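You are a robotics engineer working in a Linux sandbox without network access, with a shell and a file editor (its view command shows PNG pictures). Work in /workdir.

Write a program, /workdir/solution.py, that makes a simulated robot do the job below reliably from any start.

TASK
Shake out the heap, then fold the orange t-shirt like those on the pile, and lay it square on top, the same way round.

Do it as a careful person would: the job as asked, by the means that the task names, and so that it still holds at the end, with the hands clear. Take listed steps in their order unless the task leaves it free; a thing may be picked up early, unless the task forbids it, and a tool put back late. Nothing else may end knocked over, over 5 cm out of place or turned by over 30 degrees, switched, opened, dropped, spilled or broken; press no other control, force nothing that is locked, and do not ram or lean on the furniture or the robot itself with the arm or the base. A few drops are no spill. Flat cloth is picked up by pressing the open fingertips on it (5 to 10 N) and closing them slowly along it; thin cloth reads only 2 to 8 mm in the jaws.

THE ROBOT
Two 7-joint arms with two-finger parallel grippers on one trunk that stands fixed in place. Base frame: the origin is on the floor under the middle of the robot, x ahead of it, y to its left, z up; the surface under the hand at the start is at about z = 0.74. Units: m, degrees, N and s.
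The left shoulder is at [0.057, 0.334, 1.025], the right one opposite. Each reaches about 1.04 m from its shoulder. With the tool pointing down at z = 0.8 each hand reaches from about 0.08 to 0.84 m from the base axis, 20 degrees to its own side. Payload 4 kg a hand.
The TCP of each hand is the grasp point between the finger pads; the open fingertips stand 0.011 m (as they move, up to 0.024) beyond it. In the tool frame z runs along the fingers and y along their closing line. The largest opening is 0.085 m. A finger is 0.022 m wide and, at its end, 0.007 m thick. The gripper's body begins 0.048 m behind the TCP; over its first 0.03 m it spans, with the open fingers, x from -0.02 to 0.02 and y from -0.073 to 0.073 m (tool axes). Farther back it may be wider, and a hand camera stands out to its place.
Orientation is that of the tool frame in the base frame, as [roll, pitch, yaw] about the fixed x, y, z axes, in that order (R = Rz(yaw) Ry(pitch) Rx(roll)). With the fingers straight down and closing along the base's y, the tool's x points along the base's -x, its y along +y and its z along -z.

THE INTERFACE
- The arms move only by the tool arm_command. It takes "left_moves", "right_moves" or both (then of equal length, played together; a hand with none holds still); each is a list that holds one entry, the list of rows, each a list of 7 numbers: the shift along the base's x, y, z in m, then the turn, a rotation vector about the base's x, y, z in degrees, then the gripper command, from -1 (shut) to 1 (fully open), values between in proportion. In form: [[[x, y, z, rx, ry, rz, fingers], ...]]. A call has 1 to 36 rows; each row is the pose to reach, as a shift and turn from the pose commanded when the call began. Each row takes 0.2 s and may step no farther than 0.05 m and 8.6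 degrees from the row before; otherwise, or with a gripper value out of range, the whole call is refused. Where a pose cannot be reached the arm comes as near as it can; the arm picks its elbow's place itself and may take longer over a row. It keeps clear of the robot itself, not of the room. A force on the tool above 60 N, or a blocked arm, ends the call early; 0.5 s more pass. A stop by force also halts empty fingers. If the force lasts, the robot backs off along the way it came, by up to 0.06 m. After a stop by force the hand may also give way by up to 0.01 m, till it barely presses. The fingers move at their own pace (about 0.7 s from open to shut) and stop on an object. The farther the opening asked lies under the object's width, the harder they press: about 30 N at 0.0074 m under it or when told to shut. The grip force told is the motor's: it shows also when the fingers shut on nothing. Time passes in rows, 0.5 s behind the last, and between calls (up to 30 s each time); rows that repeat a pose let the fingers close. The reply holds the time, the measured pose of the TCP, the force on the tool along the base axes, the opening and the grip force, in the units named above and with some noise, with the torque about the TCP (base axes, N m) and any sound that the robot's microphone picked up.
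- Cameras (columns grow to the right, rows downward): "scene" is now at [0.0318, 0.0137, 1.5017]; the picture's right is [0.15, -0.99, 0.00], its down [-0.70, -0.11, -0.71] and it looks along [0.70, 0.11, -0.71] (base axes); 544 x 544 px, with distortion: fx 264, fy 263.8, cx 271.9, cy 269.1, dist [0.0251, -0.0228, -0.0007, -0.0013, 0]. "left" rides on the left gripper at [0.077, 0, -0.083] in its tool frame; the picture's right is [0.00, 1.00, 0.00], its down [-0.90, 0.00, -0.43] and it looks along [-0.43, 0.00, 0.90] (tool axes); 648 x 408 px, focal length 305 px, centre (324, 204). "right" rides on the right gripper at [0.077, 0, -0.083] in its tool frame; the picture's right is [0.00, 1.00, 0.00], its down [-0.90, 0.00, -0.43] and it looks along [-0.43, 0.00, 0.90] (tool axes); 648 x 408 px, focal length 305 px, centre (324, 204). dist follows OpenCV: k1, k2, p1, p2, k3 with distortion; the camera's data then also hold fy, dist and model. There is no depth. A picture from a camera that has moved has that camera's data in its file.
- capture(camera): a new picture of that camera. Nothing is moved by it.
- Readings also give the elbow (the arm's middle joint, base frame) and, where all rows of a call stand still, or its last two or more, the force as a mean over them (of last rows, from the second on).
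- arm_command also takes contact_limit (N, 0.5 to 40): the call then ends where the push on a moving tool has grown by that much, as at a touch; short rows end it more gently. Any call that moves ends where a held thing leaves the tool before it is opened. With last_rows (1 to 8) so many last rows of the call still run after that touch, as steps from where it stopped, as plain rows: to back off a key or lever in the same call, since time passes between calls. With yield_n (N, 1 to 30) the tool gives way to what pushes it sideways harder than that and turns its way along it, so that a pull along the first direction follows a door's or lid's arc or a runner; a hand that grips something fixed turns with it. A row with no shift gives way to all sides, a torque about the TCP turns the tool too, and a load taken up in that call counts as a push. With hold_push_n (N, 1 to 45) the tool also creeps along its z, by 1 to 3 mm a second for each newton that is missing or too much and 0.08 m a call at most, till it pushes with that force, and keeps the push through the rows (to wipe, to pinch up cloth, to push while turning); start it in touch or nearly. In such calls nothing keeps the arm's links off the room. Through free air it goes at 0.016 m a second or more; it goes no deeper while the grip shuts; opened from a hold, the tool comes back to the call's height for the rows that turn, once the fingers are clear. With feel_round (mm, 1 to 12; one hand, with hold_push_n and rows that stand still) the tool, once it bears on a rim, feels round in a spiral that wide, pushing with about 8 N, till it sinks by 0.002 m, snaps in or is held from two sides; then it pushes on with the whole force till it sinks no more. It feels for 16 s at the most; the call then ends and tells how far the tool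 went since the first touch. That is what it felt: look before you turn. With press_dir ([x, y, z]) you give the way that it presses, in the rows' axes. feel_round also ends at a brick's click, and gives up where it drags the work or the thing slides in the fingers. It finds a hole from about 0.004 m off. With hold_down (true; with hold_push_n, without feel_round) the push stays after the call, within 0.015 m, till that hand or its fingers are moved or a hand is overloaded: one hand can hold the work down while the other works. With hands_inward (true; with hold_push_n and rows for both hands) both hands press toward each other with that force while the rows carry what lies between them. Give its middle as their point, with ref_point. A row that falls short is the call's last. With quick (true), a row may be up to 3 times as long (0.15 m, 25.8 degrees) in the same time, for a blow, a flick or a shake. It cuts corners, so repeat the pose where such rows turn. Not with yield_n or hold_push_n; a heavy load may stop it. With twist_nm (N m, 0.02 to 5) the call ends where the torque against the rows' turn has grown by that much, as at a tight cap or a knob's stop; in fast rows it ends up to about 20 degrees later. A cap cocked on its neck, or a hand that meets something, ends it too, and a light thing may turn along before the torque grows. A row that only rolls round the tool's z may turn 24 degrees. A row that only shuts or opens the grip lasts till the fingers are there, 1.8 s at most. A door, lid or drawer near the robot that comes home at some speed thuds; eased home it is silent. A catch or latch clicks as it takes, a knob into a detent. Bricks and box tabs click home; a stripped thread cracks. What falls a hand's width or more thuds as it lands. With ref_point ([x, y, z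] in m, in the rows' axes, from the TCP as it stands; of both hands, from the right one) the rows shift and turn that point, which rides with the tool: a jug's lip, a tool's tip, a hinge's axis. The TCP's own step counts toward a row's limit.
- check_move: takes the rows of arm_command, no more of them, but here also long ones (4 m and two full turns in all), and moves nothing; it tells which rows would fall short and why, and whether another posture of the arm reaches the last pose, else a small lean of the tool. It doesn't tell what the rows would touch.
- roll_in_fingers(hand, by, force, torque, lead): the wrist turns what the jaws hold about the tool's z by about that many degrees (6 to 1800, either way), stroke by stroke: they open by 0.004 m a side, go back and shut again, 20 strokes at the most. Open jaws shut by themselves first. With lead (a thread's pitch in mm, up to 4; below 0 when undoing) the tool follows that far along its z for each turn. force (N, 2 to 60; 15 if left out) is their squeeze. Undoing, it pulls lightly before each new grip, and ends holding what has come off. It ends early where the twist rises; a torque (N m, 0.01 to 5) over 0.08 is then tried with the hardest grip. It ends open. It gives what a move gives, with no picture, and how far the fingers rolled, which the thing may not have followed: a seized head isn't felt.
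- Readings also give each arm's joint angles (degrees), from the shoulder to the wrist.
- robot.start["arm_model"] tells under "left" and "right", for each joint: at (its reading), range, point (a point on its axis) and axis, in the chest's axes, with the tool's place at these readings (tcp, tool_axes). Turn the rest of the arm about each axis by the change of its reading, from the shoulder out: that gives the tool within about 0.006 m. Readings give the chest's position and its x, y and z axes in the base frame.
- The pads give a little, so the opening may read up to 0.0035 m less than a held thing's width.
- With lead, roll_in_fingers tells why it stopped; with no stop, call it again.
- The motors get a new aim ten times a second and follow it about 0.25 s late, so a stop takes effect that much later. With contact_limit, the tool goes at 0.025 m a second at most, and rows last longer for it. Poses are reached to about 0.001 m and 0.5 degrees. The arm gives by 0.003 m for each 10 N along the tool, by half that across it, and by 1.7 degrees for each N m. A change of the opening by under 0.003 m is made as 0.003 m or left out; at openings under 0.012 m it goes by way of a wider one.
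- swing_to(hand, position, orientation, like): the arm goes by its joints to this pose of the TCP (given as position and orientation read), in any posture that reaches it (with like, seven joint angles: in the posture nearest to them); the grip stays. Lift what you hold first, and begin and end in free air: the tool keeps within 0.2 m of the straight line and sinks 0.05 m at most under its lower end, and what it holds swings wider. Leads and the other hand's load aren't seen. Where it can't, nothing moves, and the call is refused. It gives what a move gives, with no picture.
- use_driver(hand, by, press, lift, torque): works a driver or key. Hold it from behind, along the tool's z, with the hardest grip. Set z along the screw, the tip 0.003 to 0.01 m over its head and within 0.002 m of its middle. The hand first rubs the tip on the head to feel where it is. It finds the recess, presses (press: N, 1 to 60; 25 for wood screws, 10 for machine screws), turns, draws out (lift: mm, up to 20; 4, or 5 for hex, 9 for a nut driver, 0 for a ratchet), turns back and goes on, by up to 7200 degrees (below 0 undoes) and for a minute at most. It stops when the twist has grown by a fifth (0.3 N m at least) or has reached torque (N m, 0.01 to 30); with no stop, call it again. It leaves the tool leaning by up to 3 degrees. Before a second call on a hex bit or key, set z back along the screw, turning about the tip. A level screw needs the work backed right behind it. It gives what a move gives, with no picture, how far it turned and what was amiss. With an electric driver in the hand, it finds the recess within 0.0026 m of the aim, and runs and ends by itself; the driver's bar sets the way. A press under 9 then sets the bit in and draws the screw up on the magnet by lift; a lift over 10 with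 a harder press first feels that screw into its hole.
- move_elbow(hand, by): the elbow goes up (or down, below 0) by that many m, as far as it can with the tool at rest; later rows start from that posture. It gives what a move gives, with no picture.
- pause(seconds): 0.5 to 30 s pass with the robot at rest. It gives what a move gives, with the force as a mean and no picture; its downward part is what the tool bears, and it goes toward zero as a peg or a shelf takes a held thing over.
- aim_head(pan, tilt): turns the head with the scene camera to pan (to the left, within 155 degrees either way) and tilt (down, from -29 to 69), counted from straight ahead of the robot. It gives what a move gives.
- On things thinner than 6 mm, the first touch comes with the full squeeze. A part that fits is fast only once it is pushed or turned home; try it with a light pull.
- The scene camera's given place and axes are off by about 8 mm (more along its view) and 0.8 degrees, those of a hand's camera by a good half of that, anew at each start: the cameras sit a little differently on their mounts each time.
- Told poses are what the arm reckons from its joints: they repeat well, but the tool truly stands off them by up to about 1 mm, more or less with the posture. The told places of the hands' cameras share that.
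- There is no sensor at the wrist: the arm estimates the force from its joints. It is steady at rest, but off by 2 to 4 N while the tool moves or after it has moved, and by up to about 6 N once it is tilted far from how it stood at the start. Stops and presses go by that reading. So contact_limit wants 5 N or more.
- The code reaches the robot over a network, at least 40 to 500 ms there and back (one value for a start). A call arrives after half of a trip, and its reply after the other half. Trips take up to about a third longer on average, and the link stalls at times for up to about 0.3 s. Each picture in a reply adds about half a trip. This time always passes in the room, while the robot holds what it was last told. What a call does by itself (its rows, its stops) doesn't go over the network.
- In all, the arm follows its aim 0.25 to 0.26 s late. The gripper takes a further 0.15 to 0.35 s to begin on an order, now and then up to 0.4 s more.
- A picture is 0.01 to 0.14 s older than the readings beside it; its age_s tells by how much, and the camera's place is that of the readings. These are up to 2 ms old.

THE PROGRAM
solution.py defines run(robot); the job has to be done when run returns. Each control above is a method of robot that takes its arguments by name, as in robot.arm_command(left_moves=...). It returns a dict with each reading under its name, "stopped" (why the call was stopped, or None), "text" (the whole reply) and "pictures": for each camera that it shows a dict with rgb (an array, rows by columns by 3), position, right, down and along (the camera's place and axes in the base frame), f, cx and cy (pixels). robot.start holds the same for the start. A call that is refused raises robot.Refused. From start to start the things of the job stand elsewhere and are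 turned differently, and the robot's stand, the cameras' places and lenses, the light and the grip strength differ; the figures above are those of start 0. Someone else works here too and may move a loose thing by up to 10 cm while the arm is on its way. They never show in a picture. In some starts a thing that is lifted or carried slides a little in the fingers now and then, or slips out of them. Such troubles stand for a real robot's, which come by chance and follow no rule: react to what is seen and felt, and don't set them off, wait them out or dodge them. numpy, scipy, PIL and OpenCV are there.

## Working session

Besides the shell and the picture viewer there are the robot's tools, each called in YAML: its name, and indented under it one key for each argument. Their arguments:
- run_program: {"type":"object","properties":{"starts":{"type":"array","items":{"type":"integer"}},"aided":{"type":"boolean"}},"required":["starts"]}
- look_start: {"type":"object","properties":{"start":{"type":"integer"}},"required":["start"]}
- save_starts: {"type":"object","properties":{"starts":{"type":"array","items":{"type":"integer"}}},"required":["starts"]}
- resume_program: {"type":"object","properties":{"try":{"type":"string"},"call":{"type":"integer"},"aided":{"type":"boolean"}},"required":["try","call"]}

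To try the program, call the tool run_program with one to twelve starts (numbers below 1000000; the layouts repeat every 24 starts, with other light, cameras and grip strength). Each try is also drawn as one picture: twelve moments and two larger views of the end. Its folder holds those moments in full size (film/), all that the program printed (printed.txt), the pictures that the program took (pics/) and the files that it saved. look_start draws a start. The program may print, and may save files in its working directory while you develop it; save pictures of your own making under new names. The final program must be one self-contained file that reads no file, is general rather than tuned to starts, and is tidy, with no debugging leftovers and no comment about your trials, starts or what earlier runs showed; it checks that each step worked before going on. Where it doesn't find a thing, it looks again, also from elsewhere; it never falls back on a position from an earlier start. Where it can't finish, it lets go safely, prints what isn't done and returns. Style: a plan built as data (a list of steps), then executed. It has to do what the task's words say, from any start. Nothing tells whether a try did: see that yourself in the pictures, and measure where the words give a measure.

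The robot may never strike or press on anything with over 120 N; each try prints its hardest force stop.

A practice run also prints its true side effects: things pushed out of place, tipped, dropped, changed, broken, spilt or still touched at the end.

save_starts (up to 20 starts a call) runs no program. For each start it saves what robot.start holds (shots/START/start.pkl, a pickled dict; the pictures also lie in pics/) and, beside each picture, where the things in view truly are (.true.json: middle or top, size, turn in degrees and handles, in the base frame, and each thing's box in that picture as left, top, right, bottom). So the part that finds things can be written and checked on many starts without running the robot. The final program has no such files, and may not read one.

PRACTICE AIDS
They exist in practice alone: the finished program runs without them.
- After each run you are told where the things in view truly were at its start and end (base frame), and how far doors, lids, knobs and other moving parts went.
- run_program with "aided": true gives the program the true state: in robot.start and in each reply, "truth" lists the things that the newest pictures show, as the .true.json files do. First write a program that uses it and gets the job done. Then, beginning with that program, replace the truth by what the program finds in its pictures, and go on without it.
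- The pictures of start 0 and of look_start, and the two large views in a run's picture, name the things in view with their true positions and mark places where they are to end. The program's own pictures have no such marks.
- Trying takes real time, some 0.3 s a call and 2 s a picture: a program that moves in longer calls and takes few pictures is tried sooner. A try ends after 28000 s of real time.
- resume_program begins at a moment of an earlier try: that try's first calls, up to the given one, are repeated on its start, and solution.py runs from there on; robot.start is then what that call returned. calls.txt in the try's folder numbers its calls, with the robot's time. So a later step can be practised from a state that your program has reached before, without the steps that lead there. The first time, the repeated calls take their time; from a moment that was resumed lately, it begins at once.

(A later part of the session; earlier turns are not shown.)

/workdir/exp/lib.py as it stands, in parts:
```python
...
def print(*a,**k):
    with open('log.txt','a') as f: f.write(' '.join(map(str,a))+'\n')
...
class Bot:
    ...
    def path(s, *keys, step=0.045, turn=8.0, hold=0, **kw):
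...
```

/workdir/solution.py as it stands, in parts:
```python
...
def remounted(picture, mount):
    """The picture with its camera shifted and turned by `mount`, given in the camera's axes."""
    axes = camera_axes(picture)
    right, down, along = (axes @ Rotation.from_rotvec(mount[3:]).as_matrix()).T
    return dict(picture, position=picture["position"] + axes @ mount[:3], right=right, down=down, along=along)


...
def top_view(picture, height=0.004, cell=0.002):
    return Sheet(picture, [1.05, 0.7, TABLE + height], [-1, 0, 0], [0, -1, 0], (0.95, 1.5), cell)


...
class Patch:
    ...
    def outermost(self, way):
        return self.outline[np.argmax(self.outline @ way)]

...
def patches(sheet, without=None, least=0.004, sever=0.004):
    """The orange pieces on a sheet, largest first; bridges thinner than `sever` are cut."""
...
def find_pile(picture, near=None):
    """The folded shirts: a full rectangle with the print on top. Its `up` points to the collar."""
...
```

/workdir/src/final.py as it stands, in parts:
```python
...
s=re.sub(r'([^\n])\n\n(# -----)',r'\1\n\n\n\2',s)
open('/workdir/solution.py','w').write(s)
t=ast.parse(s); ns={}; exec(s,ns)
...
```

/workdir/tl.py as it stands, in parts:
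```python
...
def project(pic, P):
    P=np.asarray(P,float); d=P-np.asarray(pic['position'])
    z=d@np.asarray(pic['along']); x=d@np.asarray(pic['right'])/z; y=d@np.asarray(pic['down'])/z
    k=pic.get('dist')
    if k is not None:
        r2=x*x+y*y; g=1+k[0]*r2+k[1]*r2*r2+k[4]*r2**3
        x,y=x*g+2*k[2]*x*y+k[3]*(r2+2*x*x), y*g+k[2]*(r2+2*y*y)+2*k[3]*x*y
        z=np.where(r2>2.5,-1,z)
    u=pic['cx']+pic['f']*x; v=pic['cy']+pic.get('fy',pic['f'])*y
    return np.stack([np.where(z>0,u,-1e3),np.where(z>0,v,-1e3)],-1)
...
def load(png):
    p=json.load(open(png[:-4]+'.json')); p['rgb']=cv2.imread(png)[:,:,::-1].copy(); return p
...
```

run_program:
  starts: [99,103,104,108,109,110,111,113,114,116,118,119]

```text
start 99: the program ran to its end; ended at 633 s after 247 calls; force stops 0; side effects: none; picture: runs/023_start99/film.png
truly, at the start (base frame, m): orange t-shirt middle [0.444, -0.013, 0.772], its own corners (two of the hem, then the upper outer ends) [[0.465, -0.071, 0.742], [0.45, 0.004, 0.741], [0.5, 0.085, 0.747], [0.519, -0.008, 0.753]], the middle of its top edge [0.505, 0.092, 0.744], 19% lying open; folded orange t-shirt middle [0.428, 0.317, 0.771], turned -84.0 degrees; folded orange t-shirt middle [0.44, 0.326, 0.75], turned -87.0 degrees; white basket middle [0.72, 0.32, 0.77], turned -90.0 degrees; green towel middle [0.626, -0.498, 0.758], its own corners [[0.532, -0.483, 0.741], [0.551, -0.561, 0.741], [0.722, -0.48, 0.741], [0.608, -0.357, 0.744]], 31% lying open
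truly, at the end (base frame, m): orange t-shirt middle [0.422, 0.309, 0.797], its own corners (two of the hem, then the upper outer ends) [[0.517, 0.353, 0.783], [0.485, 0.271, 0.79], [0.458, 0.325, 0.787], [0.479, 0.264, 0.807]], the middle of its top edge [0.553, 0.316, 0.774], 28% lying open; folded orange t-shirt middle [0.428, 0.317, 0.771], turned -84.0 degrees; green towel middle [0.626, -0.498, 0.758], its own corners [[0.531, -0.483, 0.741], [0.551, -0.561, 0.741], [0.722, -0.48, 0.741], [0.604, -0.359, 0.744]], 31% lying open; folded orange t-shirt middle [0.44, 0.326, 0.75], turned -87.0 degrees; spare battery middle [0.5, -0.671, 0.769], turned -78.0 degrees; smoke stopper middle [0.585, -0.667, 0.763], turned -86.0 degrees; white basket middle [0.72, 0.32, 0.77], turned -90.0 degrees; blue case middle [0.345, -0.615, 0.755], turned -90.0 degrees; propeller tool middle [0.5, -0.743, 0.765], turned -102.0 degrees; action camera middle [0.585, -0.737, 0.761], turned -94.0 degrees; light switch rocker middle [0.885, 0.35, 1.193], turned to 7.0 degrees (shut -7.0, open 7.0)
truly, parts that move: light switch rocker turns from -7 (shut) to 7 (open) degrees: 7 at the start, 7 to 7 on the way, 7 at the end
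Done: the shirt lies folded on the pile.

start 103: the program ran to its end; ended at 439 s after 159 calls; force stops 0; side effects: none; picture: runs/023_start103/film.png
truly, at the start (base frame, m): orange t-shirt middle [0.628, -0.154, 0.772], its own corners (two of the hem, then the upper outer ends) [[0.654, -0.211, 0.742], [0.633, -0.138, 0.741], [0.677, -0.053, 0.747], [0.703, -0.144, 0.753]], the middle of its top edge [0.681, -0.045, 0.744], 19% lying open; folded orange t-shirt middle [0.48, 0.192, 0.771], turned -93.0 degrees; folded orange t-shirt middle [0.489, 0.192, 0.75], turned -96.0 degrees
truly, at the end (base frame, m): orange t-shirt middle [0.47, 0.194, 0.796], its own corners (two of the hem, then the upper outer ends) [[0.577, 0.248, 0.793], [0.535, 0.118, 0.785], [0.524, 0.218, 0.786], [0.507, 0.156, 0.816]], the middle of its top edge [0.595, 0.187, 0.783], 28% lying open; blue case middle [0.445, -0.765, 0.755], turned -90.0 degrees; green towel middle [0.726, -0.648, 0.758], its own corners [[0.632, -0.633, 0.741], [0.651, -0.711, 0.741], [0.822, -0.63, 0.741], [0.708, -0.507, 0.744]], 31% lying open; spare battery middle [0.6, -0.821, 0.769], turned -78.0 degrees; folded orange t-shirt middle [0.48, 0.192, 0.771], turned -93.0 degrees; folded orange t-shirt middle [0.489, 0.192, 0.75], turned -96.0 degrees; smoke stopper middle [0.685, -0.817, 0.763], turned -86.0 degrees; propeller tool middle [0.6, -0.893, 0.765], turned -102.0 degrees; action camera middle [0.685, -0.887, 0.761], turned -94.0 degrees
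truly, parts that move: light switch rocker turns from -7 (shut) to 7 (open) degrees: 7 at the start, 7 to 7 on the way, 7 at the end
Done: the shirt lies folded on the pile.

start 104: the program ran to its end; ended at 1026 s after 360 calls; force stops 0; side effects: none; picture: runs/023_start104/film.png
truly, at the start (base frame, m): orange t-shirt middle [0.513, 0.078, 0.772], its own corners (two of the hem, then the upper outer ends) [[0.539, 0.022, 0.742], [0.518, 0.094, 0.741], [0.561, 0.179, 0.747], [0.588, 0.088, 0.753]], the middle of its top edge [0.565, 0.188, 0.744], 19% lying open; folded orange t-shirt middle [0.523, 0.379, 0.771], turned -76.0 degrees; folded orange t-shirt middle [0.534, 0.392, 0.75], turned -78.0 degrees; green towel middle [0.726, -0.448, 0.758], its own corners [[0.632, -0.433, 0.741], [0.651, -0.511, 0.741], [0.822, -0.43, 0.741], [0.708, -0.307, 0.744]], 31% lying open
truly, at the end (base frame, m): orange t-shirt middle [0.464, -0.138, 0.748], its own corners (two of the hem, then the upper outer ends) [[0.583, 0.099, 0.742], [0.359, 0.098, 0.744], [0.416, -0.269, 0.754], [0.61, -0.193, 0.741]], the middle of its top edge [0.448, -0.309, 0.742], 75% lying open; folded orange t-shirt middle [0.523, 0.379, 0.771], turned -76.0 degrees; folded orange t-shirt middle [0.534, 0.392, 0.75], turned -78.0 degrees; blue case middle [0.445, -0.565, 0.755], turned -90.0 degrees; spare battery middle [0.6, -0.621, 0.769], turned -78.0 degrees; green towel middle [0.726, -0.448, 0.758], its own corners [[0.632, -0.433, 0.741], [0.651, -0.511, 0.741], [0.822, -0.43, 0.741], [0.708, -0.307, 0.744]], 31% lying open; smoke stopper middle [0.685, -0.617, 0.763], turned -86.0 degrees; propeller tool middle [0.6, -0.693, 0.765], turned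 -102.0 degrees; action camera middle [0.685, -0.687, 0.761], turned -94.0 degrees; white basket middle [0.82, 0.37, 0.77], turned -90.0 degrees
truly, parts that move: light switch rocker turns from -7 (shut) to 7 (open) degrees: 7 at the start, 7 to 7 on the way, 7 at the end
Setback at 'fold second side': the first side is not folded as it should be.
Setback at 'open out': the shirt did not come to lie flat.
Not done: open out, fold first side, fold second side, fold in half, stack, inspect (the shirt did not come to lie flat).

start 108: the program ran to its end; ended at 444 s after 184 calls; force stops 0; side effects: none; picture: runs/023_start108/film.png
truly, at the start (base frame, m): orange t-shirt middle [0.454, -0.047, 0.772], its own corners (two of the hem, then the upper outer ends) [[0.477, -0.104, 0.742], [0.46, -0.03, 0.741], [0.508, 0.052, 0.747], [0.53, -0.04, 0.753]], the middle of its top edge [0.513, 0.06, 0.744], 19% lying open; folded orange t-shirt middle [0.457, 0.299, 0.771], turned -92.0 degrees; folded orange t-shirt middle [0.466, 0.301, 0.75], turned -95.0 degrees
truly, at the end (base frame, m): orange t-shirt middle [0.445, 0.304, 0.796], its own corners (two of the hem, then the upper outer ends) [[0.564, 0.392, 0.784], [0.519, 0.235, 0.794], [0.484, 0.33, 0.793], [0.492, 0.271, 0.812]], the middle of its top edge [0.573, 0.295, 0.783], 29% lying open; folded orange t-shirt middle [0.457, 0.299, 0.771], turned -92.0 degrees; green towel middle [0.676, -0.548, 0.758], its own corners [[0.582, -0.533, 0.741], [0.601, -0.611, 0.741], [0.772, -0.53, 0.741], [0.658, -0.407, 0.744]], 31% lying open; spare battery middle [0.55, -0.721, 0.769], turned -78.0 degrees; blue case middle [0.395, -0.665, 0.755], turned -90.0 degrees;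 smoke stopper middle [0.635, -0.717, 0.763], turned -86.0 degrees; propeller tool middle [0.55, -0.793, 0.765], turned -102.0 degrees; action camera middle [0.635, -0.787, 0.761], turned -94.0 degrees; white basket middle [0.77, 0.27, 0.77], turned -90.0 degrees
truly, parts that move: light switch rocker turns from -7 (shut) to 7 (open) degrees: 7 at the start, 7 to 7 on the way, 7 at the end
Done: the shirt lies folded on the pile.

start 109: the program ran to its end; ended at 743 s after 271 calls; force stops 0; side effects: none; picture: runs/023_start109/film.png
truly, at the start (base frame, m): orange t-shirt middle [0.571, -0.15, 0.772], its own corners (two of the hem, then the upper outer ends) [[0.617, -0.191, 0.742], [0.569, -0.132, 0.741], [0.575, -0.037, 0.747], [0.635, -0.11, 0.753]], the middle of its top edge [0.576, -0.028, 0.744], 19% lying open; folded orange t-shirt middle [0.514, 0.192, 0.771], turned -96.0 degrees; folded orange t-shirt middle [0.523, 0.19, 0.75], turned -99.0 degrees; green towel middle [0.776, -0.648, 0.758], its own corners [[0.682, -0.633, 0.741], [0.701, -0.711, 0.741], [0.872, -0.63, 0.741], [0.758, -0.507, 0.744]], 31% lying open
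truly, at the end (base frame, m): orange t-shirt middle [0.507, 0.187, 0.795], its own corners (two of the hem, then the upper outer ends) [[0.607, 0.263, 0.783], [0.566, 0.102, 0.788], [0.548, 0.198, 0.793], [0.578, 0.17, 0.799]], the middle of its top edge [0.642, 0.166, 0.772], 32% lying open; blue case middle [0.495, -0.765, 0.755], turned -90.0 degrees; spare battery middle [0.65, -0.821, 0.769], turned -78.0 degrees; green towel middle [0.776, -0.648, 0.758], its own corners [[0.681, -0.633, 0.741], [0.701, -0.711, 0.741], [0.872, -0.63, 0.741], [0.758, -0.507, 0.744]], 31% lying open; smoke stopper middle [0.735, -0.817, 0.763], turned -86.0 degrees; propeller tool middle [0.65, -0.893, 0.765], turned -102.0 degrees
truly, parts that move: light switch rocker turns from -7 (shut) to 7 (open) degrees: 7 at the start, 7 to 7 on the way, 7 at the end
Done: the shirt lies folded on the pile.

start 110: the program ran to its end; ended at 853 s after 287 calls; force stops 0; side effects: none; picture: runs/023_start110/film.png
truly, at the start (base frame, m): orange t-shirt middle [0.596, -0.09, 0.772], its own corners (two of the hem, then the upper outer ends) [[0.633, -0.14, 0.742], [0.597, -0.073, 0.741], [0.621, 0.019, 0.747], [0.667, -0.064, 0.753]], the middle of its top edge [0.624, 0.028, 0.744], 19% lying open; folded orange t-shirt middle [0.48, 0.217, 0.771], turned -89.0 degrees; folded orange t-shirt middle [0.489, 0.222, 0.75], turned -91.0 degrees; white basket middle [0.82, 0.22, 0.77], turned -90.0 degrees
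truly, at the end (base frame, m): orange t-shirt middle [0.467, 0.216, 0.794], its own corners (two of the hem, then the upper outer ends) [[0.568, 0.271, 0.788], [0.573, 0.164, 0.793], [0.503, 0.26, 0.789], [0.506, 0.178, 0.797]], the middle of its top edge [0.587, 0.193, 0.783], 28% lying open; folded orange t-shirt middle [0.48, 0.217, 0.771], turned -89.0 degrees; blue case middle [0.445, -0.715, 0.755], turned -90.0 degrees; green towel middle [0.725, -0.598, 0.758], its own corners [[0.631, -0.583, 0.741], [0.65, -0.661, 0.741], [0.821, -0.581, 0.741], [0.705, -0.459, 0.744]], 31% lying open; folded orange t-shirt middle [0.489, 0.222, 0.75], turned -91.0 degrees; spare battery middle [0.6, -0.771, 0.769], turned -78.0 degrees; smoke stopper middle [0.685, -0.767, 0.763], turned -86.0 degrees; propeller tool middle [0.6, -0.843, 0.765], turned -102.0 degrees; action camera middle [0.685, -0.837, 0.761], turned -94.0 degrees
truly, parts that move: light switch rocker turns from -7 (shut) to 7 (open) degrees: 7 at the start, 7 to 7 on the way, 7 at the end
Setback at 'fold second side': the first side is not folded as it should be.
Done: the shirt lies folded on the pile.

start 111: the program ran to its end; ended at 485 s after 190 calls; force stops 0; side effects: none; picture: runs/023_start111/film.png
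truly, at the start (base frame, m): orange t-shirt middle [0.513, -0.071, 0.772], its own corners (two of the hem, then the upper outer ends) [[0.532, -0.13, 0.742], [0.52, -0.055, 0.741], [0.574, 0.024, 0.747], [0.589, -0.07, 0.753]], the middle of its top edge [0.579, 0.032, 0.744], 19% lying open; folded orange t-shirt middle [0.432, 0.255, 0.771], turned -78.0 degrees; folded orange t-shirt middle [0.443, 0.268, 0.75], turned -81.0 degrees; white basket middle [0.72, 0.27, 0.77], turned -90.0 degrees; light switch rocker middle [0.885, 0.3, 1.193], turned to 7.0 degrees (shut -7.0, open 7.0)
truly, at the end (base frame, m): orange t-shirt middle [0.424, 0.245, 0.796], its own corners (two of the hem, then the upper outer ends) [[0.518, 0.318, 0.789], [0.508, 0.207, 0.789], [0.472, 0.297, 0.794], [0.476, 0.201, 0.81]], the middle of its top edge [0.553, 0.269, 0.78], 28% lying open; green towel middle [0.626, -0.548, 0.758], its own corners [[0.532, -0.533, 0.741], [0.551, -0.611, 0.741], [0.722, -0.53, 0.741], [0.608, -0.407, 0.744]], 31% lying open; folded orange t-shirt middle [0.432, 0.255, 0.771], turned -78.0 degrees; spare battery middle [0.5, -0.721, 0.769], turned -78.0 degrees; folded orange t-shirt middle [0.443, 0.268, 0.75], turned -81.0 degrees; smoke stopper middle [0.585, -0.717, 0.763], turned -86.0 degrees; blue case middle [0.345, -0.665, 0.755], turned -90.0 degrees; propeller tool middle [0.5, -0.793, 0.765], turned -102.0 degrees; action camera middle [0.585, -0.787, 0.761], turned -94.0 degrees; white basket middle [0.72, 0.27, 0.77], turned -90.0 degrees; light switch rocker middle [0.885, 0.3, 1.193], turned to 7.0 degrees (shut -7.0, open 7.0)
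truly, parts that move: light switch rocker turns from -7 (shut) to 7 (open) degrees: 7 at the start, 7 to 7 on the way, 7 at the end
Done: the shirt lies folded on the pile.

start 113: the program ran to its end; ended at 460 s after 182 calls; force stops 0; side effects: none; picture: runs/023_start113/film.png
truly, at the start (base frame, m): orange t-shirt middle [0.678, -0.117, 0.772], its own corners (two of the hem, then the upper outer ends) [[0.717, -0.164, 0.742], [0.678, -0.099, 0.741], [0.698, -0.006, 0.747], [0.747, -0.087, 0.753]], the middle of its top edge [0.7, 0.003, 0.744], 19% lying open; folded orange t-shirt middle [0.528, 0.221, 0.771], turned -97.0 degrees; folded orange t-shirt middle [0.538, 0.218, 0.75], turned -100.0 degrees
truly, at the end (base frame, m): orange t-shirt middle [0.512, 0.221, 0.794], its own corners (two of the hem, then the upper outer ends) [[0.61, 0.277, 0.783], [0.597, 0.134, 0.797], [0.528, 0.213, 0.789], [0.567, 0.207, 0.797]], the middle of its top edge [0.63, 0.188, 0.783], 30% lying open; folded orange t-shirt middle [0.528, 0.221, 0.771], turned -97.0 degrees; blue case middle [0.495, -0.715, 0.755], turned -90.0 degrees; folded orange t-shirt middle [0.538, 0.218, 0.75], turned -100.0 degrees; spare battery middle [0.65, -0.771, 0.769], turned -78.0 degrees; green towel middle [0.776, -0.598, 0.758], its own corners [[0.682, -0.583, 0.741], [0.701, -0.661, 0.741], [0.872, -0.58, 0.741], [0.758, -0.457, 0.744]], 31% lying open; smoke stopper middle [0.735, -0.767, 0.763], turned -86.0 degrees; propeller tool middle [0.65, -0.843, 0.765], turned -102.0 degrees
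truly, parts that move: light switch rocker turns from -7 (shut) to 7 (open) degrees: 7 at the start, 7 to 7 on the way, 7 at the end
Done: the shirt lies folded on the pile.

start 114: the program ran to its end; ended at 634 s after 253 calls; force stops 0; side effects: none; picture: runs/023_start114/film.png
truly, at the start (base frame, m): orange t-shirt middle [0.51, 0.0, 0.772], its own corners (two of the hem, then the upper outer ends) [[0.555, -0.042, 0.742], [0.509, 0.017, 0.741], [0.517, 0.112, 0.747], [0.576, 0.038, 0.753]], the middle of its top edge [0.518, 0.121, 0.744], 19% lying open; folded orange t-shirt middle [0.461, 0.267, 0.771], turned -94.0 degrees; folded orange t-shirt middle [0.47, 0.267, 0.75], turned -96.0 degrees; white basket middle [0.77, 0.27, 0.77], turned -90.0 degrees
truly, at the end (base frame, m): orange t-shirt middle [0.449, 0.264, 0.794], its own corners (two of the hem, then the upper outer ends) [[0.558, 0.307, 0.79], [0.512, 0.189, 0.783], [0.487, 0.276, 0.793], [0.501, 0.219, 0.807]], the middle of its top edge [0.583, 0.256, 0.777], 30% lying open; folded orange t-shirt middle [0.461, 0.267, 0.771], turned -94.0 degrees; green towel middle [0.676, -0.548, 0.758], its own corners [[0.581, -0.533, 0.741], [0.6, -0.611, 0.741], [0.771, -0.531, 0.741], [0.658, -0.407, 0.744]], 31% lying open; spare battery middle [0.55, -0.721, 0.769], turned -78.0 degrees; blue case middle [0.395, -0.665, 0.755], turned -90.0 degrees; smoke stopper middle [0.635, -0.717, 0.763], turned -86.0 degrees; propeller tool middle [0.55, -0.793, 0.765], turned -102.0 degrees; action camera middle [0.635, -0.787, 0.761], turned -94.0 degrees; white basket middle [0.77, 0.27, 0.77], turned -90.0 degrees
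truly, parts that move: light switch rocker turns from -7 (shut) to 7 (open) degrees: 7 at the start, 7 to 7 on the way, 7 at the end
Done: the shirt lies folded on the pile.

start 116: the program ran to its end; ended at 603 s after 213 calls; force stops 0; side effects: none; picture: runs/023_start116/film.png
truly, at the start (base frame, m): orange t-shirt middle [0.619, -0.069, 0.772], its own corners (two of the hem, then the upper outer ends) [[0.666, -0.11, 0.742], [0.616, -0.052, 0.741], [0.62, 0.043, 0.747], [0.682, -0.028, 0.753]], the middle of its top edge [0.62, 0.052, 0.744], 19% lying open; folded orange t-shirt middle [0.493, 0.257, 0.771], turned -87.0 degrees; folded orange t-shirt middle [0.503, 0.263, 0.75], turned -90.0 degrees; white basket middle [0.82, 0.27, 0.77], turned -90.0 degrees
truly, at the end (base frame, m): orange t-shirt middle [0.477, 0.247, 0.795], its own corners (two of the hem, then the upper outer ends) [[0.581, 0.308, 0.783], [0.568, 0.206, 0.79], [0.517, 0.26, 0.786], [0.513, 0.221, 0.806]], the middle of its top edge [0.602, 0.252, 0.783], 28% lying open; folded orange t-shirt middle [0.493, 0.257, 0.771], turned -87.0 degrees; folded orange t-shirt middle [0.503, 0.263, 0.75], turned -90.0 degrees; blue case middle [0.445, -0.665, 0.755], turned -90.0 degrees; green towel middle [0.726, -0.548, 0.758], its own corners [[0.631, -0.533, 0.741], [0.65, -0.611, 0.741], [0.821, -0.531, 0.741], [0.707, -0.407, 0.744]], 31% lying open; spare battery middle [0.6, -0.721, 0.769], turned -78.0 degrees; smoke stopper middle [0.685, -0.717, 0.763], turned -86.0 degrees; propeller tool middle [0.6, -0.793, 0.765], turned -102.0 degrees; action camera middle [0.685, -0.787, 0.761], turned -94.0 degrees
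truly, parts that move: light switch rocker turns from -7 (shut) to 7 (open) degrees: 7 at the start, 7 to 7 on the way, 7 at the end
Done: the shirt lies folded on the pile.

start 118: the program ran to its end; ended at 355 s after 137 calls; force stops 0; side effects: none; picture: runs/023_start118/film.png
truly, at the start (base frame, m): orange t-shirt middle [0.613, -0.07, 0.772], its own corners (two of the hem, then the upper outer ends) [[0.668, -0.099, 0.742], [0.607, -0.054, 0.741], [0.591, 0.04, 0.747], [0.667, -0.017, 0.753]], the middle of its top edge [0.589, 0.049, 0.744], 19% lying open; folded orange t-shirt middle [0.546, 0.261, 0.771], turned -93.0 degrees; folded orange t-shirt middle [0.555, 0.261, 0.75], turned -96.0 degrees
truly, at the end (base frame, m): orange t-shirt middle [0.538, 0.259, 0.796], its own corners (two of the hem, then the upper outer ends) [[0.619, 0.321, 0.783], [0.621, 0.188, 0.787], [0.571, 0.28, 0.801], [0.596, 0.223, 0.807]], the middle of its top edge [0.67, 0.252, 0.776], 29% lying open; folded orange t-shirt middle [0.546, 0.261, 0.771], turned -93.0 degrees; folded orange t-shirt middle [0.555, 0.261, 0.75], turned -95.0 degrees; blue case middle [0.495, -0.665, 0.755], turned -90.0 degrees; spare battery middle [0.65, -0.721, 0.769], turned -78.0 degrees; green towel middle [0.776, -0.548, 0.758], its own corners [[0.682, -0.533, 0.741], [0.701, -0.611, 0.741], [0.872, -0.53, 0.741], [0.758, -0.407, 0.744]], 31% lying open; smoke stopper middle [0.735, -0.717, 0.763], turned -86.0 degrees; propeller tool middle [0.65, -0.793, 0.765], turned -102.0 degrees
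truly, parts that move: light switch rocker turns from -7 (shut) to 7 (open) degrees: 7 at the start, 7 to 7 on the way, 7 at the end
Done: the shirt lies folded on the pile.

start 119: the program ran to its end; ended at 328 s after 137 calls; force stops 0; side effects: none; picture: runs/023_start119/film.png
truly, at the start (base frame, m): orange t-shirt middle [0.463, -0.119, 0.772], its own corners (two of the hem, then the upper outer ends) [[0.494, -0.172, 0.742], [0.466, -0.102, 0.741], [0.5, -0.013, 0.747], [0.536, -0.101, 0.753]], the middle of its top edge [0.503, -0.004, 0.744], 19% lying open; folded orange t-shirt middle [0.396, 0.221, 0.771], turned -97.0 degrees; folded orange t-shirt middle [0.405, 0.217, 0.75], turned -100.0 degrees; white basket middle [0.72, 0.22, 0.77], turned -90.0 degrees
truly, at the end (base frame, m): orange t-shirt middle [0.386, 0.213, 0.795], its own corners (two of the hem, then the upper outer ends) [[0.484, 0.248, 0.783], [0.437, 0.129, 0.795], [0.447, 0.223, 0.787], [0.438, 0.145, 0.81]], the middle of its top edge [0.518, 0.195, 0.778], 29% lying open; green towel middle [0.626, -0.598, 0.758], its own corners [[0.532, -0.583, 0.741], [0.551, -0.661, 0.741], [0.722, -0.58, 0.741], [0.608, -0.457, 0.744]], 31% lying open; spare battery middle [0.5, -0.771, 0.769], turned -78.0 degrees; smoke stopper middle [0.585, -0.767, 0.763], turned -86.0 degrees; folded orange t-shirt middle [0.396, 0.221, 0.771], turned -97.0 degrees; folded orange t-shirt middle [0.405, 0.217, 0.75], turned -100.0 degrees; blue case middle [0.345, -0.715, 0.755], turned -90.0 degrees; propeller tool middle [0.5, -0.843, 0.765], turned -102.0 degrees; action camera middle [0.585, -0.837, 0.761], turned -94.0 degrees; white basket middle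 [0.72, 0.22, 0.77], turned -90.0 degrees
truly, parts that move: light switch rocker turns from -7 (shut) to 7 (open) degrees: 7 at the start, 7 to 7 on the way, 7 at the end
Done: the shirt lies folded on the pile.
```

```bash
cd /workdir; python /tmp/rp.py '023_*' /tmp/R23.pkl; python /tmp/fin.py /tmp/R23.pkl; cp view/a.png view/b.png; python /tmp/rv.py /tmp/R23.pkl 104,110 None 0.003 | cut -c1-120
```

```text
/workdir/runs/023_start103 659 0.29 -0.26 -0.343 21
/workdir/runs/023_start104 1178 0.286 -0.069 -0.325 44
/workdir/runs/023_start108 718 0.244 -0.174 -0.365 26
/workdir/runs/023_start109 1399 0.344 -0.256 -0.335 31
/workdir/runs/023_start110 885 0.29 -0.224 -0.34 39
/workdir/runs/023_start111 476 0.2 -0.191 -0.325 24
/workdir/runs/023_start113 1399 0.342 -0.219 -0.325 26
/workdir/runs/023_start114 742 0.238 -0.2 -0.357 35
/workdir/runs/023_start116 999 0.29 -0.176 -0.325 23
/workdir/runs/023_start118 1170 0.338 -0.174 -0.325 19
/workdir/runs/023_start119 753 0.194 -0.221 -0.325 19
/workdir/runs/023_start99 669 0.2 -0.124 -0.331 29
023_start103 t437 d[0.001 0.005] turn0.6 0.207x0.241 own out0.008 out of true-size pile0.008 print[-0.016  0.007]
023_start108 t443 d[0.    0.011] turn1.6 0.212x0.242 own out0.009 out of true-size pile0.018 print[-0.022 -0.002]
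023_start109 t741 d[0.006 0.   ] turn-1.9 0.218x0.246 own out0.008 out of true-size pile0.016 print[-0.012  0.013]
023_start110 t850 d[-0.002 -0.002] turn-2.0 0.210x0.236 own out0.012 out of true-size pile0.006 print[-0.029 -0.003]
023_start111 t483 d[ 0.    -0.005] turn-0.5 0.203x0.243 own out0.007 out of true-size pile0.006 print[-0.018  0.005]
023_start113 t457 d[-0.003  0.001] turn-2.3 0.224x0.239 own out0.011 out of true-size pile0.014 print[-0.018  0.001]
023_start114 t632 d[0.    0.002] turn0.7 0.212x0.247 own out0.007 out of true-size pile0.010 print[-0.016  0.01 ]
023_start116 t600 d[-0.002 -0.003] turn0.8 0.211x0.242 own out0.014 out of true-size pile0.012 print[-0.021  0.01 ]
023_start118 t352 d[0.006 0.   ] turn2.4 0.208x0.245 own out0.008 out of true-size pile0.017 print[-0.014  0.002]
023_start119 t325 d[-0.001 -0.008] turn-0.8 0.207x0.255 own out0.010 out of true-size pile0.015 print[-0.018  0.012]
023_start99 t631 d[ 0.005 -0.002] turn-1.5 0.200x0.244 own out0.006 out of true-size pile0.011 print[-0.008  0.011]
104#75 198s a0.099 up-168 - HEM  ['HEM'] 
104#86 229s a0.129 up-12 - SLV  ['SLV', 'TOP', 'SLV', 'TOP'] 
104#97 266s a0.138 up-90 P HEM  ['TOP', 'HEM', 'TOP'] 
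104#108 298s a0.121 up-84 - SIDE  ['SIDE', 'HEM'] 
104#120 334s a0.142 up-84 P SIDE  ['SIDE', 'TOP', 'SIDE', 'HEM', 'TOP']    seam 0.012 0.437 0.168 0.155 0.126
104#131 367s a0.133 up-90 - SIDE  ['SIDE', 'TOP', 'SIDE', 'HEM', 'TOP'] 
104#142 400s a0.134 up-96 P SIDE  ['SIDE', 'SIDE', 'HEM', 'TOP']    seam 0.002 0.433 0.119 0.113 0.117
104#153 432s a0.115 up-114 - SIDE (retrail) ['SIDE'] 
104#177 494s a0.090 up-114 - HEM  ['HEM'] 
104#188 528s a0.099 up-12 - SLV (retrail) ['SLV'] 
104#212 593s a0.077 up-96 - T (retrail) [] 
104#237 662s a0.087 up-36 P SIDE  ['TOP', 'SIDE'] 
104#248 697s a0.140 up-90 - TOP  ['TOP', 'HEM', 'TOP'] 
104#263 738s a0.113 up180 - HEM  ['HEM'] 
104#275 773s a0.126 up-6 - SLV  ['SLV', 'TOP', 'SLV', 'TOP'] 
104#286 810s a0.123 up-72 P TOP  ['TOP', 'HEM'] 
104#297 845s a0.134 up168 - T  [] 
104#308 883s a0.146 up-90 P SIDE  ['SIDE', 'TOP', 'SIDE', 'HEM', 'TOP'] 
104#319 916s a0.133 up-84 - SIDE  ['SIDE', 'TOP', 'SIDE', 'HEM', 'TOP'] 
104#331 951s a0.136 up-84 P CREASE  ['CREASE', 'SIDE', 'TOP', 'SIDE', 'HEM', 'TOP']    seam 0.004 0.451 0.153 0.144 0.13
104#342 982s a0.111 up-96 - SIDE  ['SIDE', 'HEM'] 
104#346 988s a0.111 up-96 - SIDE  ['SIDE', 'HEM'] 
104#357 1020s a0.122 up-84 P T  [] 
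110#74 198s a0.099 up-36 - TOP  ['TOP'] 
110#84 232s a0.130 up180 - HEM  ['HEM'] 
110#96 273s a0.173 up-6 - SLV  ['SLV', 'TOP', 'SLV', 'TOP'] 
110#107 309s a0.171 up-78 P CREASE  ['CREASE', 'SIDE', 'TOP', 'SIDE', 'HEM', 'TOP']    seam 0.002 0.461 0.171 0.171 0.14
110#118 342s a0.143 up-102 - HEM  ['TOP', 'HEM', 'TOP'] 
110#122 348s a0.143 up-102 - HEM  ['TOP', 'HEM', 'TOP'] 
110#133 382s a0.129 up6 P T (retrail) [] 
110#157 450s a0.109 up-90 - SIDE  ['SIDE'] 
110#168 483s a0.152 up-90 - T (retrail) ['TOP', 'TOP'] 
110#192 551s a0.110 up-48 - TOP  ['TOP', 'SIDE'] 
110#202 586s a0.117 up174 - HEM  ['HEM'] 
110#214 627s a0.170 up-6 - SLV  ['SLV', 'TOP', 'SLV', 'TOP'] 
110#225 664s a0.152 up-72 P HEM  ['TOP', 'HEM', 'TOP'] 
110#236 700s a0.158 up0 - SLV  ['SLV', 'TOP', 'SLV', 'TOP'] 
110#247 736s a0.169 up-84 P CREASE  ['CREASE', 'SIDE', 'TOP', 'SIDE', 'TOP']    seam 0.007 0.466 0.185 0.170 0.150
110#258 770s a0.143 up-90 - SIDE  ['SIDE', 'TOP', 'SIDE', 'HEM', 'TOP'] 
110#265 791s a0.099 up-84 - T  [] 
110#269 802s a0.067 up-96 - T  [] 
110#274 817s a0.050 up-96 - T (retrail) [] 
```

View /workdir/view/b.png

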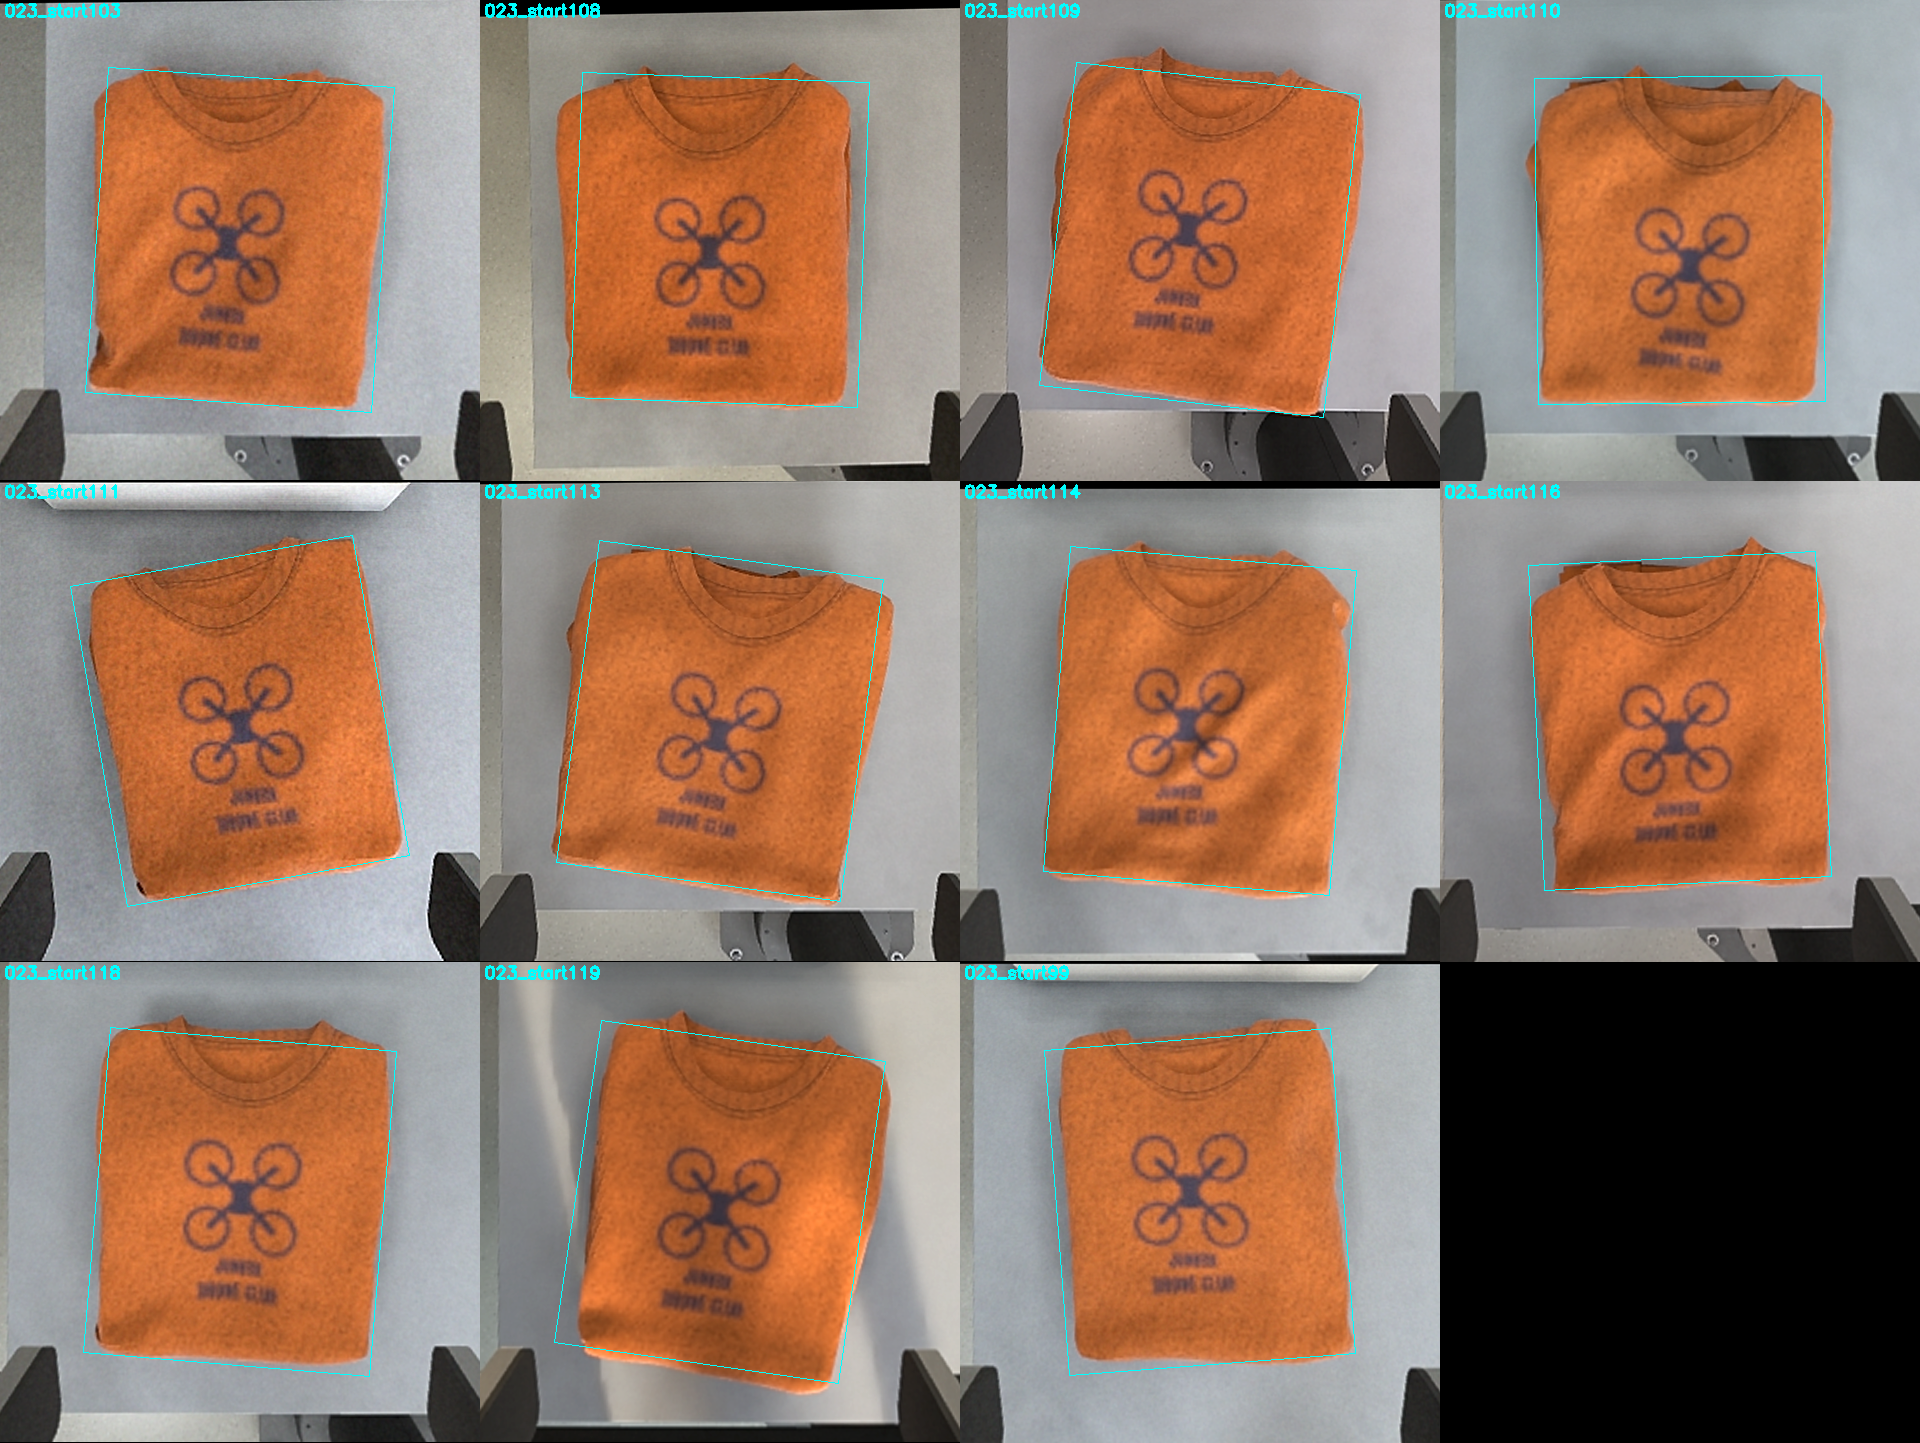

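View /workdir/view/a.png

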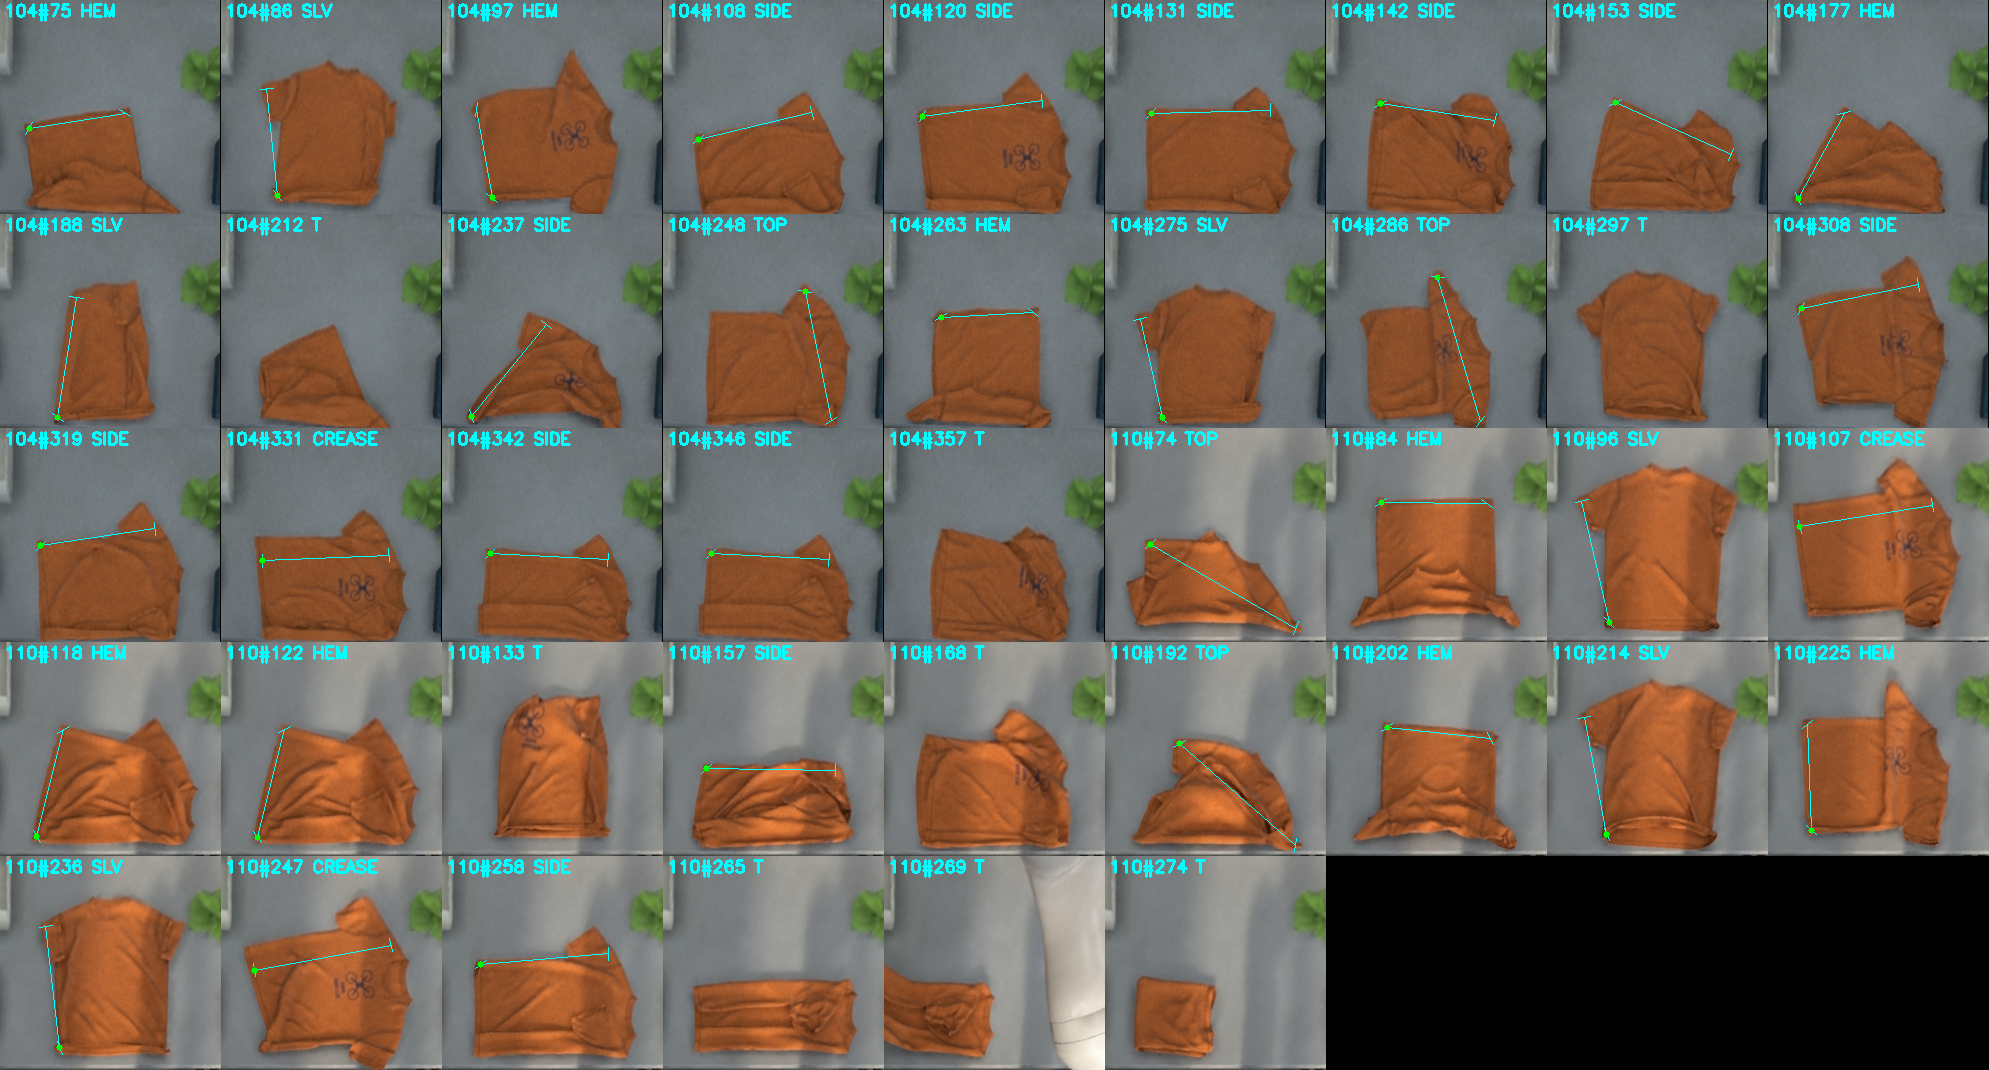

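```bash
cd /workdir; cat > /tmp/c1.py <<'EOF'
import sys,pickle,glob,os; sys.path.insert(0,'/workdir')
from tl import load
exec(open('/workdir/solution.py').read())
np.set_printoptions(precision=4,suppress=True,linewidth=200)
true={99:(.428,.317),103:(.48,.192),104:(.523,.379),108:(.457,.299),109:(.514,.192),110:(.48,.217),111:(.432,.255),113:(.528,.221),114:(.461,.267),116:(.493,.257),118:(.546,.261),119:(.396,.221)}
R=pickle.load(open('/tmp/R23.pkl','rb'))
for name,(J,M) in R.items():
    b=J['pile']; print(name,b['centre']-true[int(name.split('start')[1])],f"{b['width']:.3f}x{b['length']:.3f} front {J['front']:.3f} mid {J['middle']:.3f}",J['mounts']['scene'])
J,M=R['023_start104']; ims=[]
for m in (M[0],[m for m in M if m['call']==331][0],M[-1]):
    raw=dict(load(m['file']),camera='scene'); print(m['call'],raw['position'],raw['along'],raw['f'])
    p=remounted(raw,J['mounts']['scene']); ims.append(cv2.resize(raw['rgb'],None,fx=1.2,fy=1.2))
    pile=find_pile(p); print('  pile',pile.centre,pile.width,pile.length)
    s=patches(top_view(p,0.005),without=pile)[0]; print('  shirt',s.centre,s.area,s.outermost(np.array([1,1.])),s.outermost(np.array([-1,1.])))
cv2.imwrite('/workdir/view/a.png',np.hstack(ims)[...,::-1])
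EOF
python /tmp/c1.py; grep -n "J\['middle'\]\|J\['near'\]\|xr" ld.py | head
```

```text
023_start103 [-0.0057 -0.0004] 0.202x0.227 front 0.290 mid -0.260 [ 0.0134 -0.0043 -0.0056 -0.0103 -0.0343  0.0241]
023_start104 [-0.0093 -0.0051] 0.193x0.232 front 0.286 mid -0.069 [ 0.0102  0.0774  0.0272  0.0562 -0.      0.0494]
023_start108 [-0.0074 -0.002 ] 0.204x0.230 front 0.244 mid -0.174 [ 0.0073  0.0052  0.0056 -0.0012 -0.0125  0.0058]
023_start109 [-0.008  -0.0043] 0.194x0.221 front 0.344 mid -0.256 [-0.0086  0.0008  0.0396 -0.0048  0.0011  0.0043]
023_start110 [-0.0061 -0.0002] 0.199x0.228 front 0.290 mid -0.224 [-0.002   0.0016  0.0051  0.0011  0.0081  0.0059]
023_start111 [-0.0027 -0.0024] 0.200x0.229 front 0.200 mid -0.191 [ 0.0007  0.0019  0.0053 -0.0012  0.0068 -0.0071]
023_start113 [-0.008  -0.0009] 0.199x0.224 front 0.342 mid -0.219 [ 0.0088 -0.0097  0.0069 -0.0136 -0.0209 -0.016 ]
023_start114 [-0.006  -0.0035] 0.195x0.233 front 0.238 mid -0.200 [-0.0369  0.0671 -0.0351  0.0648  0.0472  0.0023]
023_start116 [-0.008  -0.0023] 0.199x0.229 front 0.290 mid -0.176 [ 0.004   0.0064  0.0089  0.0072 -0.001   0.0196]
023_start118 [-0.0082 -0.0013] 0.199x0.225 front 0.338 mid -0.174 [ 0.0034  0.0137  0.0144  0.0018 -0.0069  0.0233]
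023_start119 [-0.0027 -0.0002] 0.203x0.229 front 0.194 mid -0.221 [ 0.0105  0.0331  0.007   0.0255 -0.0037  0.026 ]
023_start99 [-0.0045 -0.0018] 0.199x0.226 front 0.200 mid -0.124 [-0.0086 -0.0061 -0.0237 -0.0081  0.0232 -0.0121]
27 [0.0252, 0.0065, 1.491] [0.6135, 0.0489, -0.7882] 260.0
  pile [0.5137 0.3737] 0.1929208989414495 0.23286434403492043
  shirt [0.5069 0.0943] 0.031187999999999997 [0.578 0.188] [0.422 0.146]
331 [0.0252, 0.0065, 1.491] [0.6135, 0.0489, -0.7882] 260.0
  pile [0.5137 0.3739] 0.1930590898842958 0.2321597993285749
  shirt [ 0.4486 -0.0684] 0.13552 [0.592 0.156] [0.298 0.138]
357 [0.0252, 0.0065, 1.491] [0.6135, 0.049, -0.7882] 260.0
  pile [0.5137 0.3739] 0.19264736673218472 0.2324055570674763
  shirt [ 0.438  -0.0792] 0.122276 [0.616 0.084] [0.298 0.114]
20:    return [q for q in patches(top_view(p,h),without=pile,least=0.002) if abs(q.centre[1]-J['middle'])<0.5][0]
22:    xr=(J['near']-0.06,J['near']+0.58); yr=(J['middle']-.33,J['middle']+.33); im=ortho(p,0.744,xr,yr,r)
23:    px=lambda q:(int((yr[1]-q[1])/r),int((xr[1]-q[0])/r))
```

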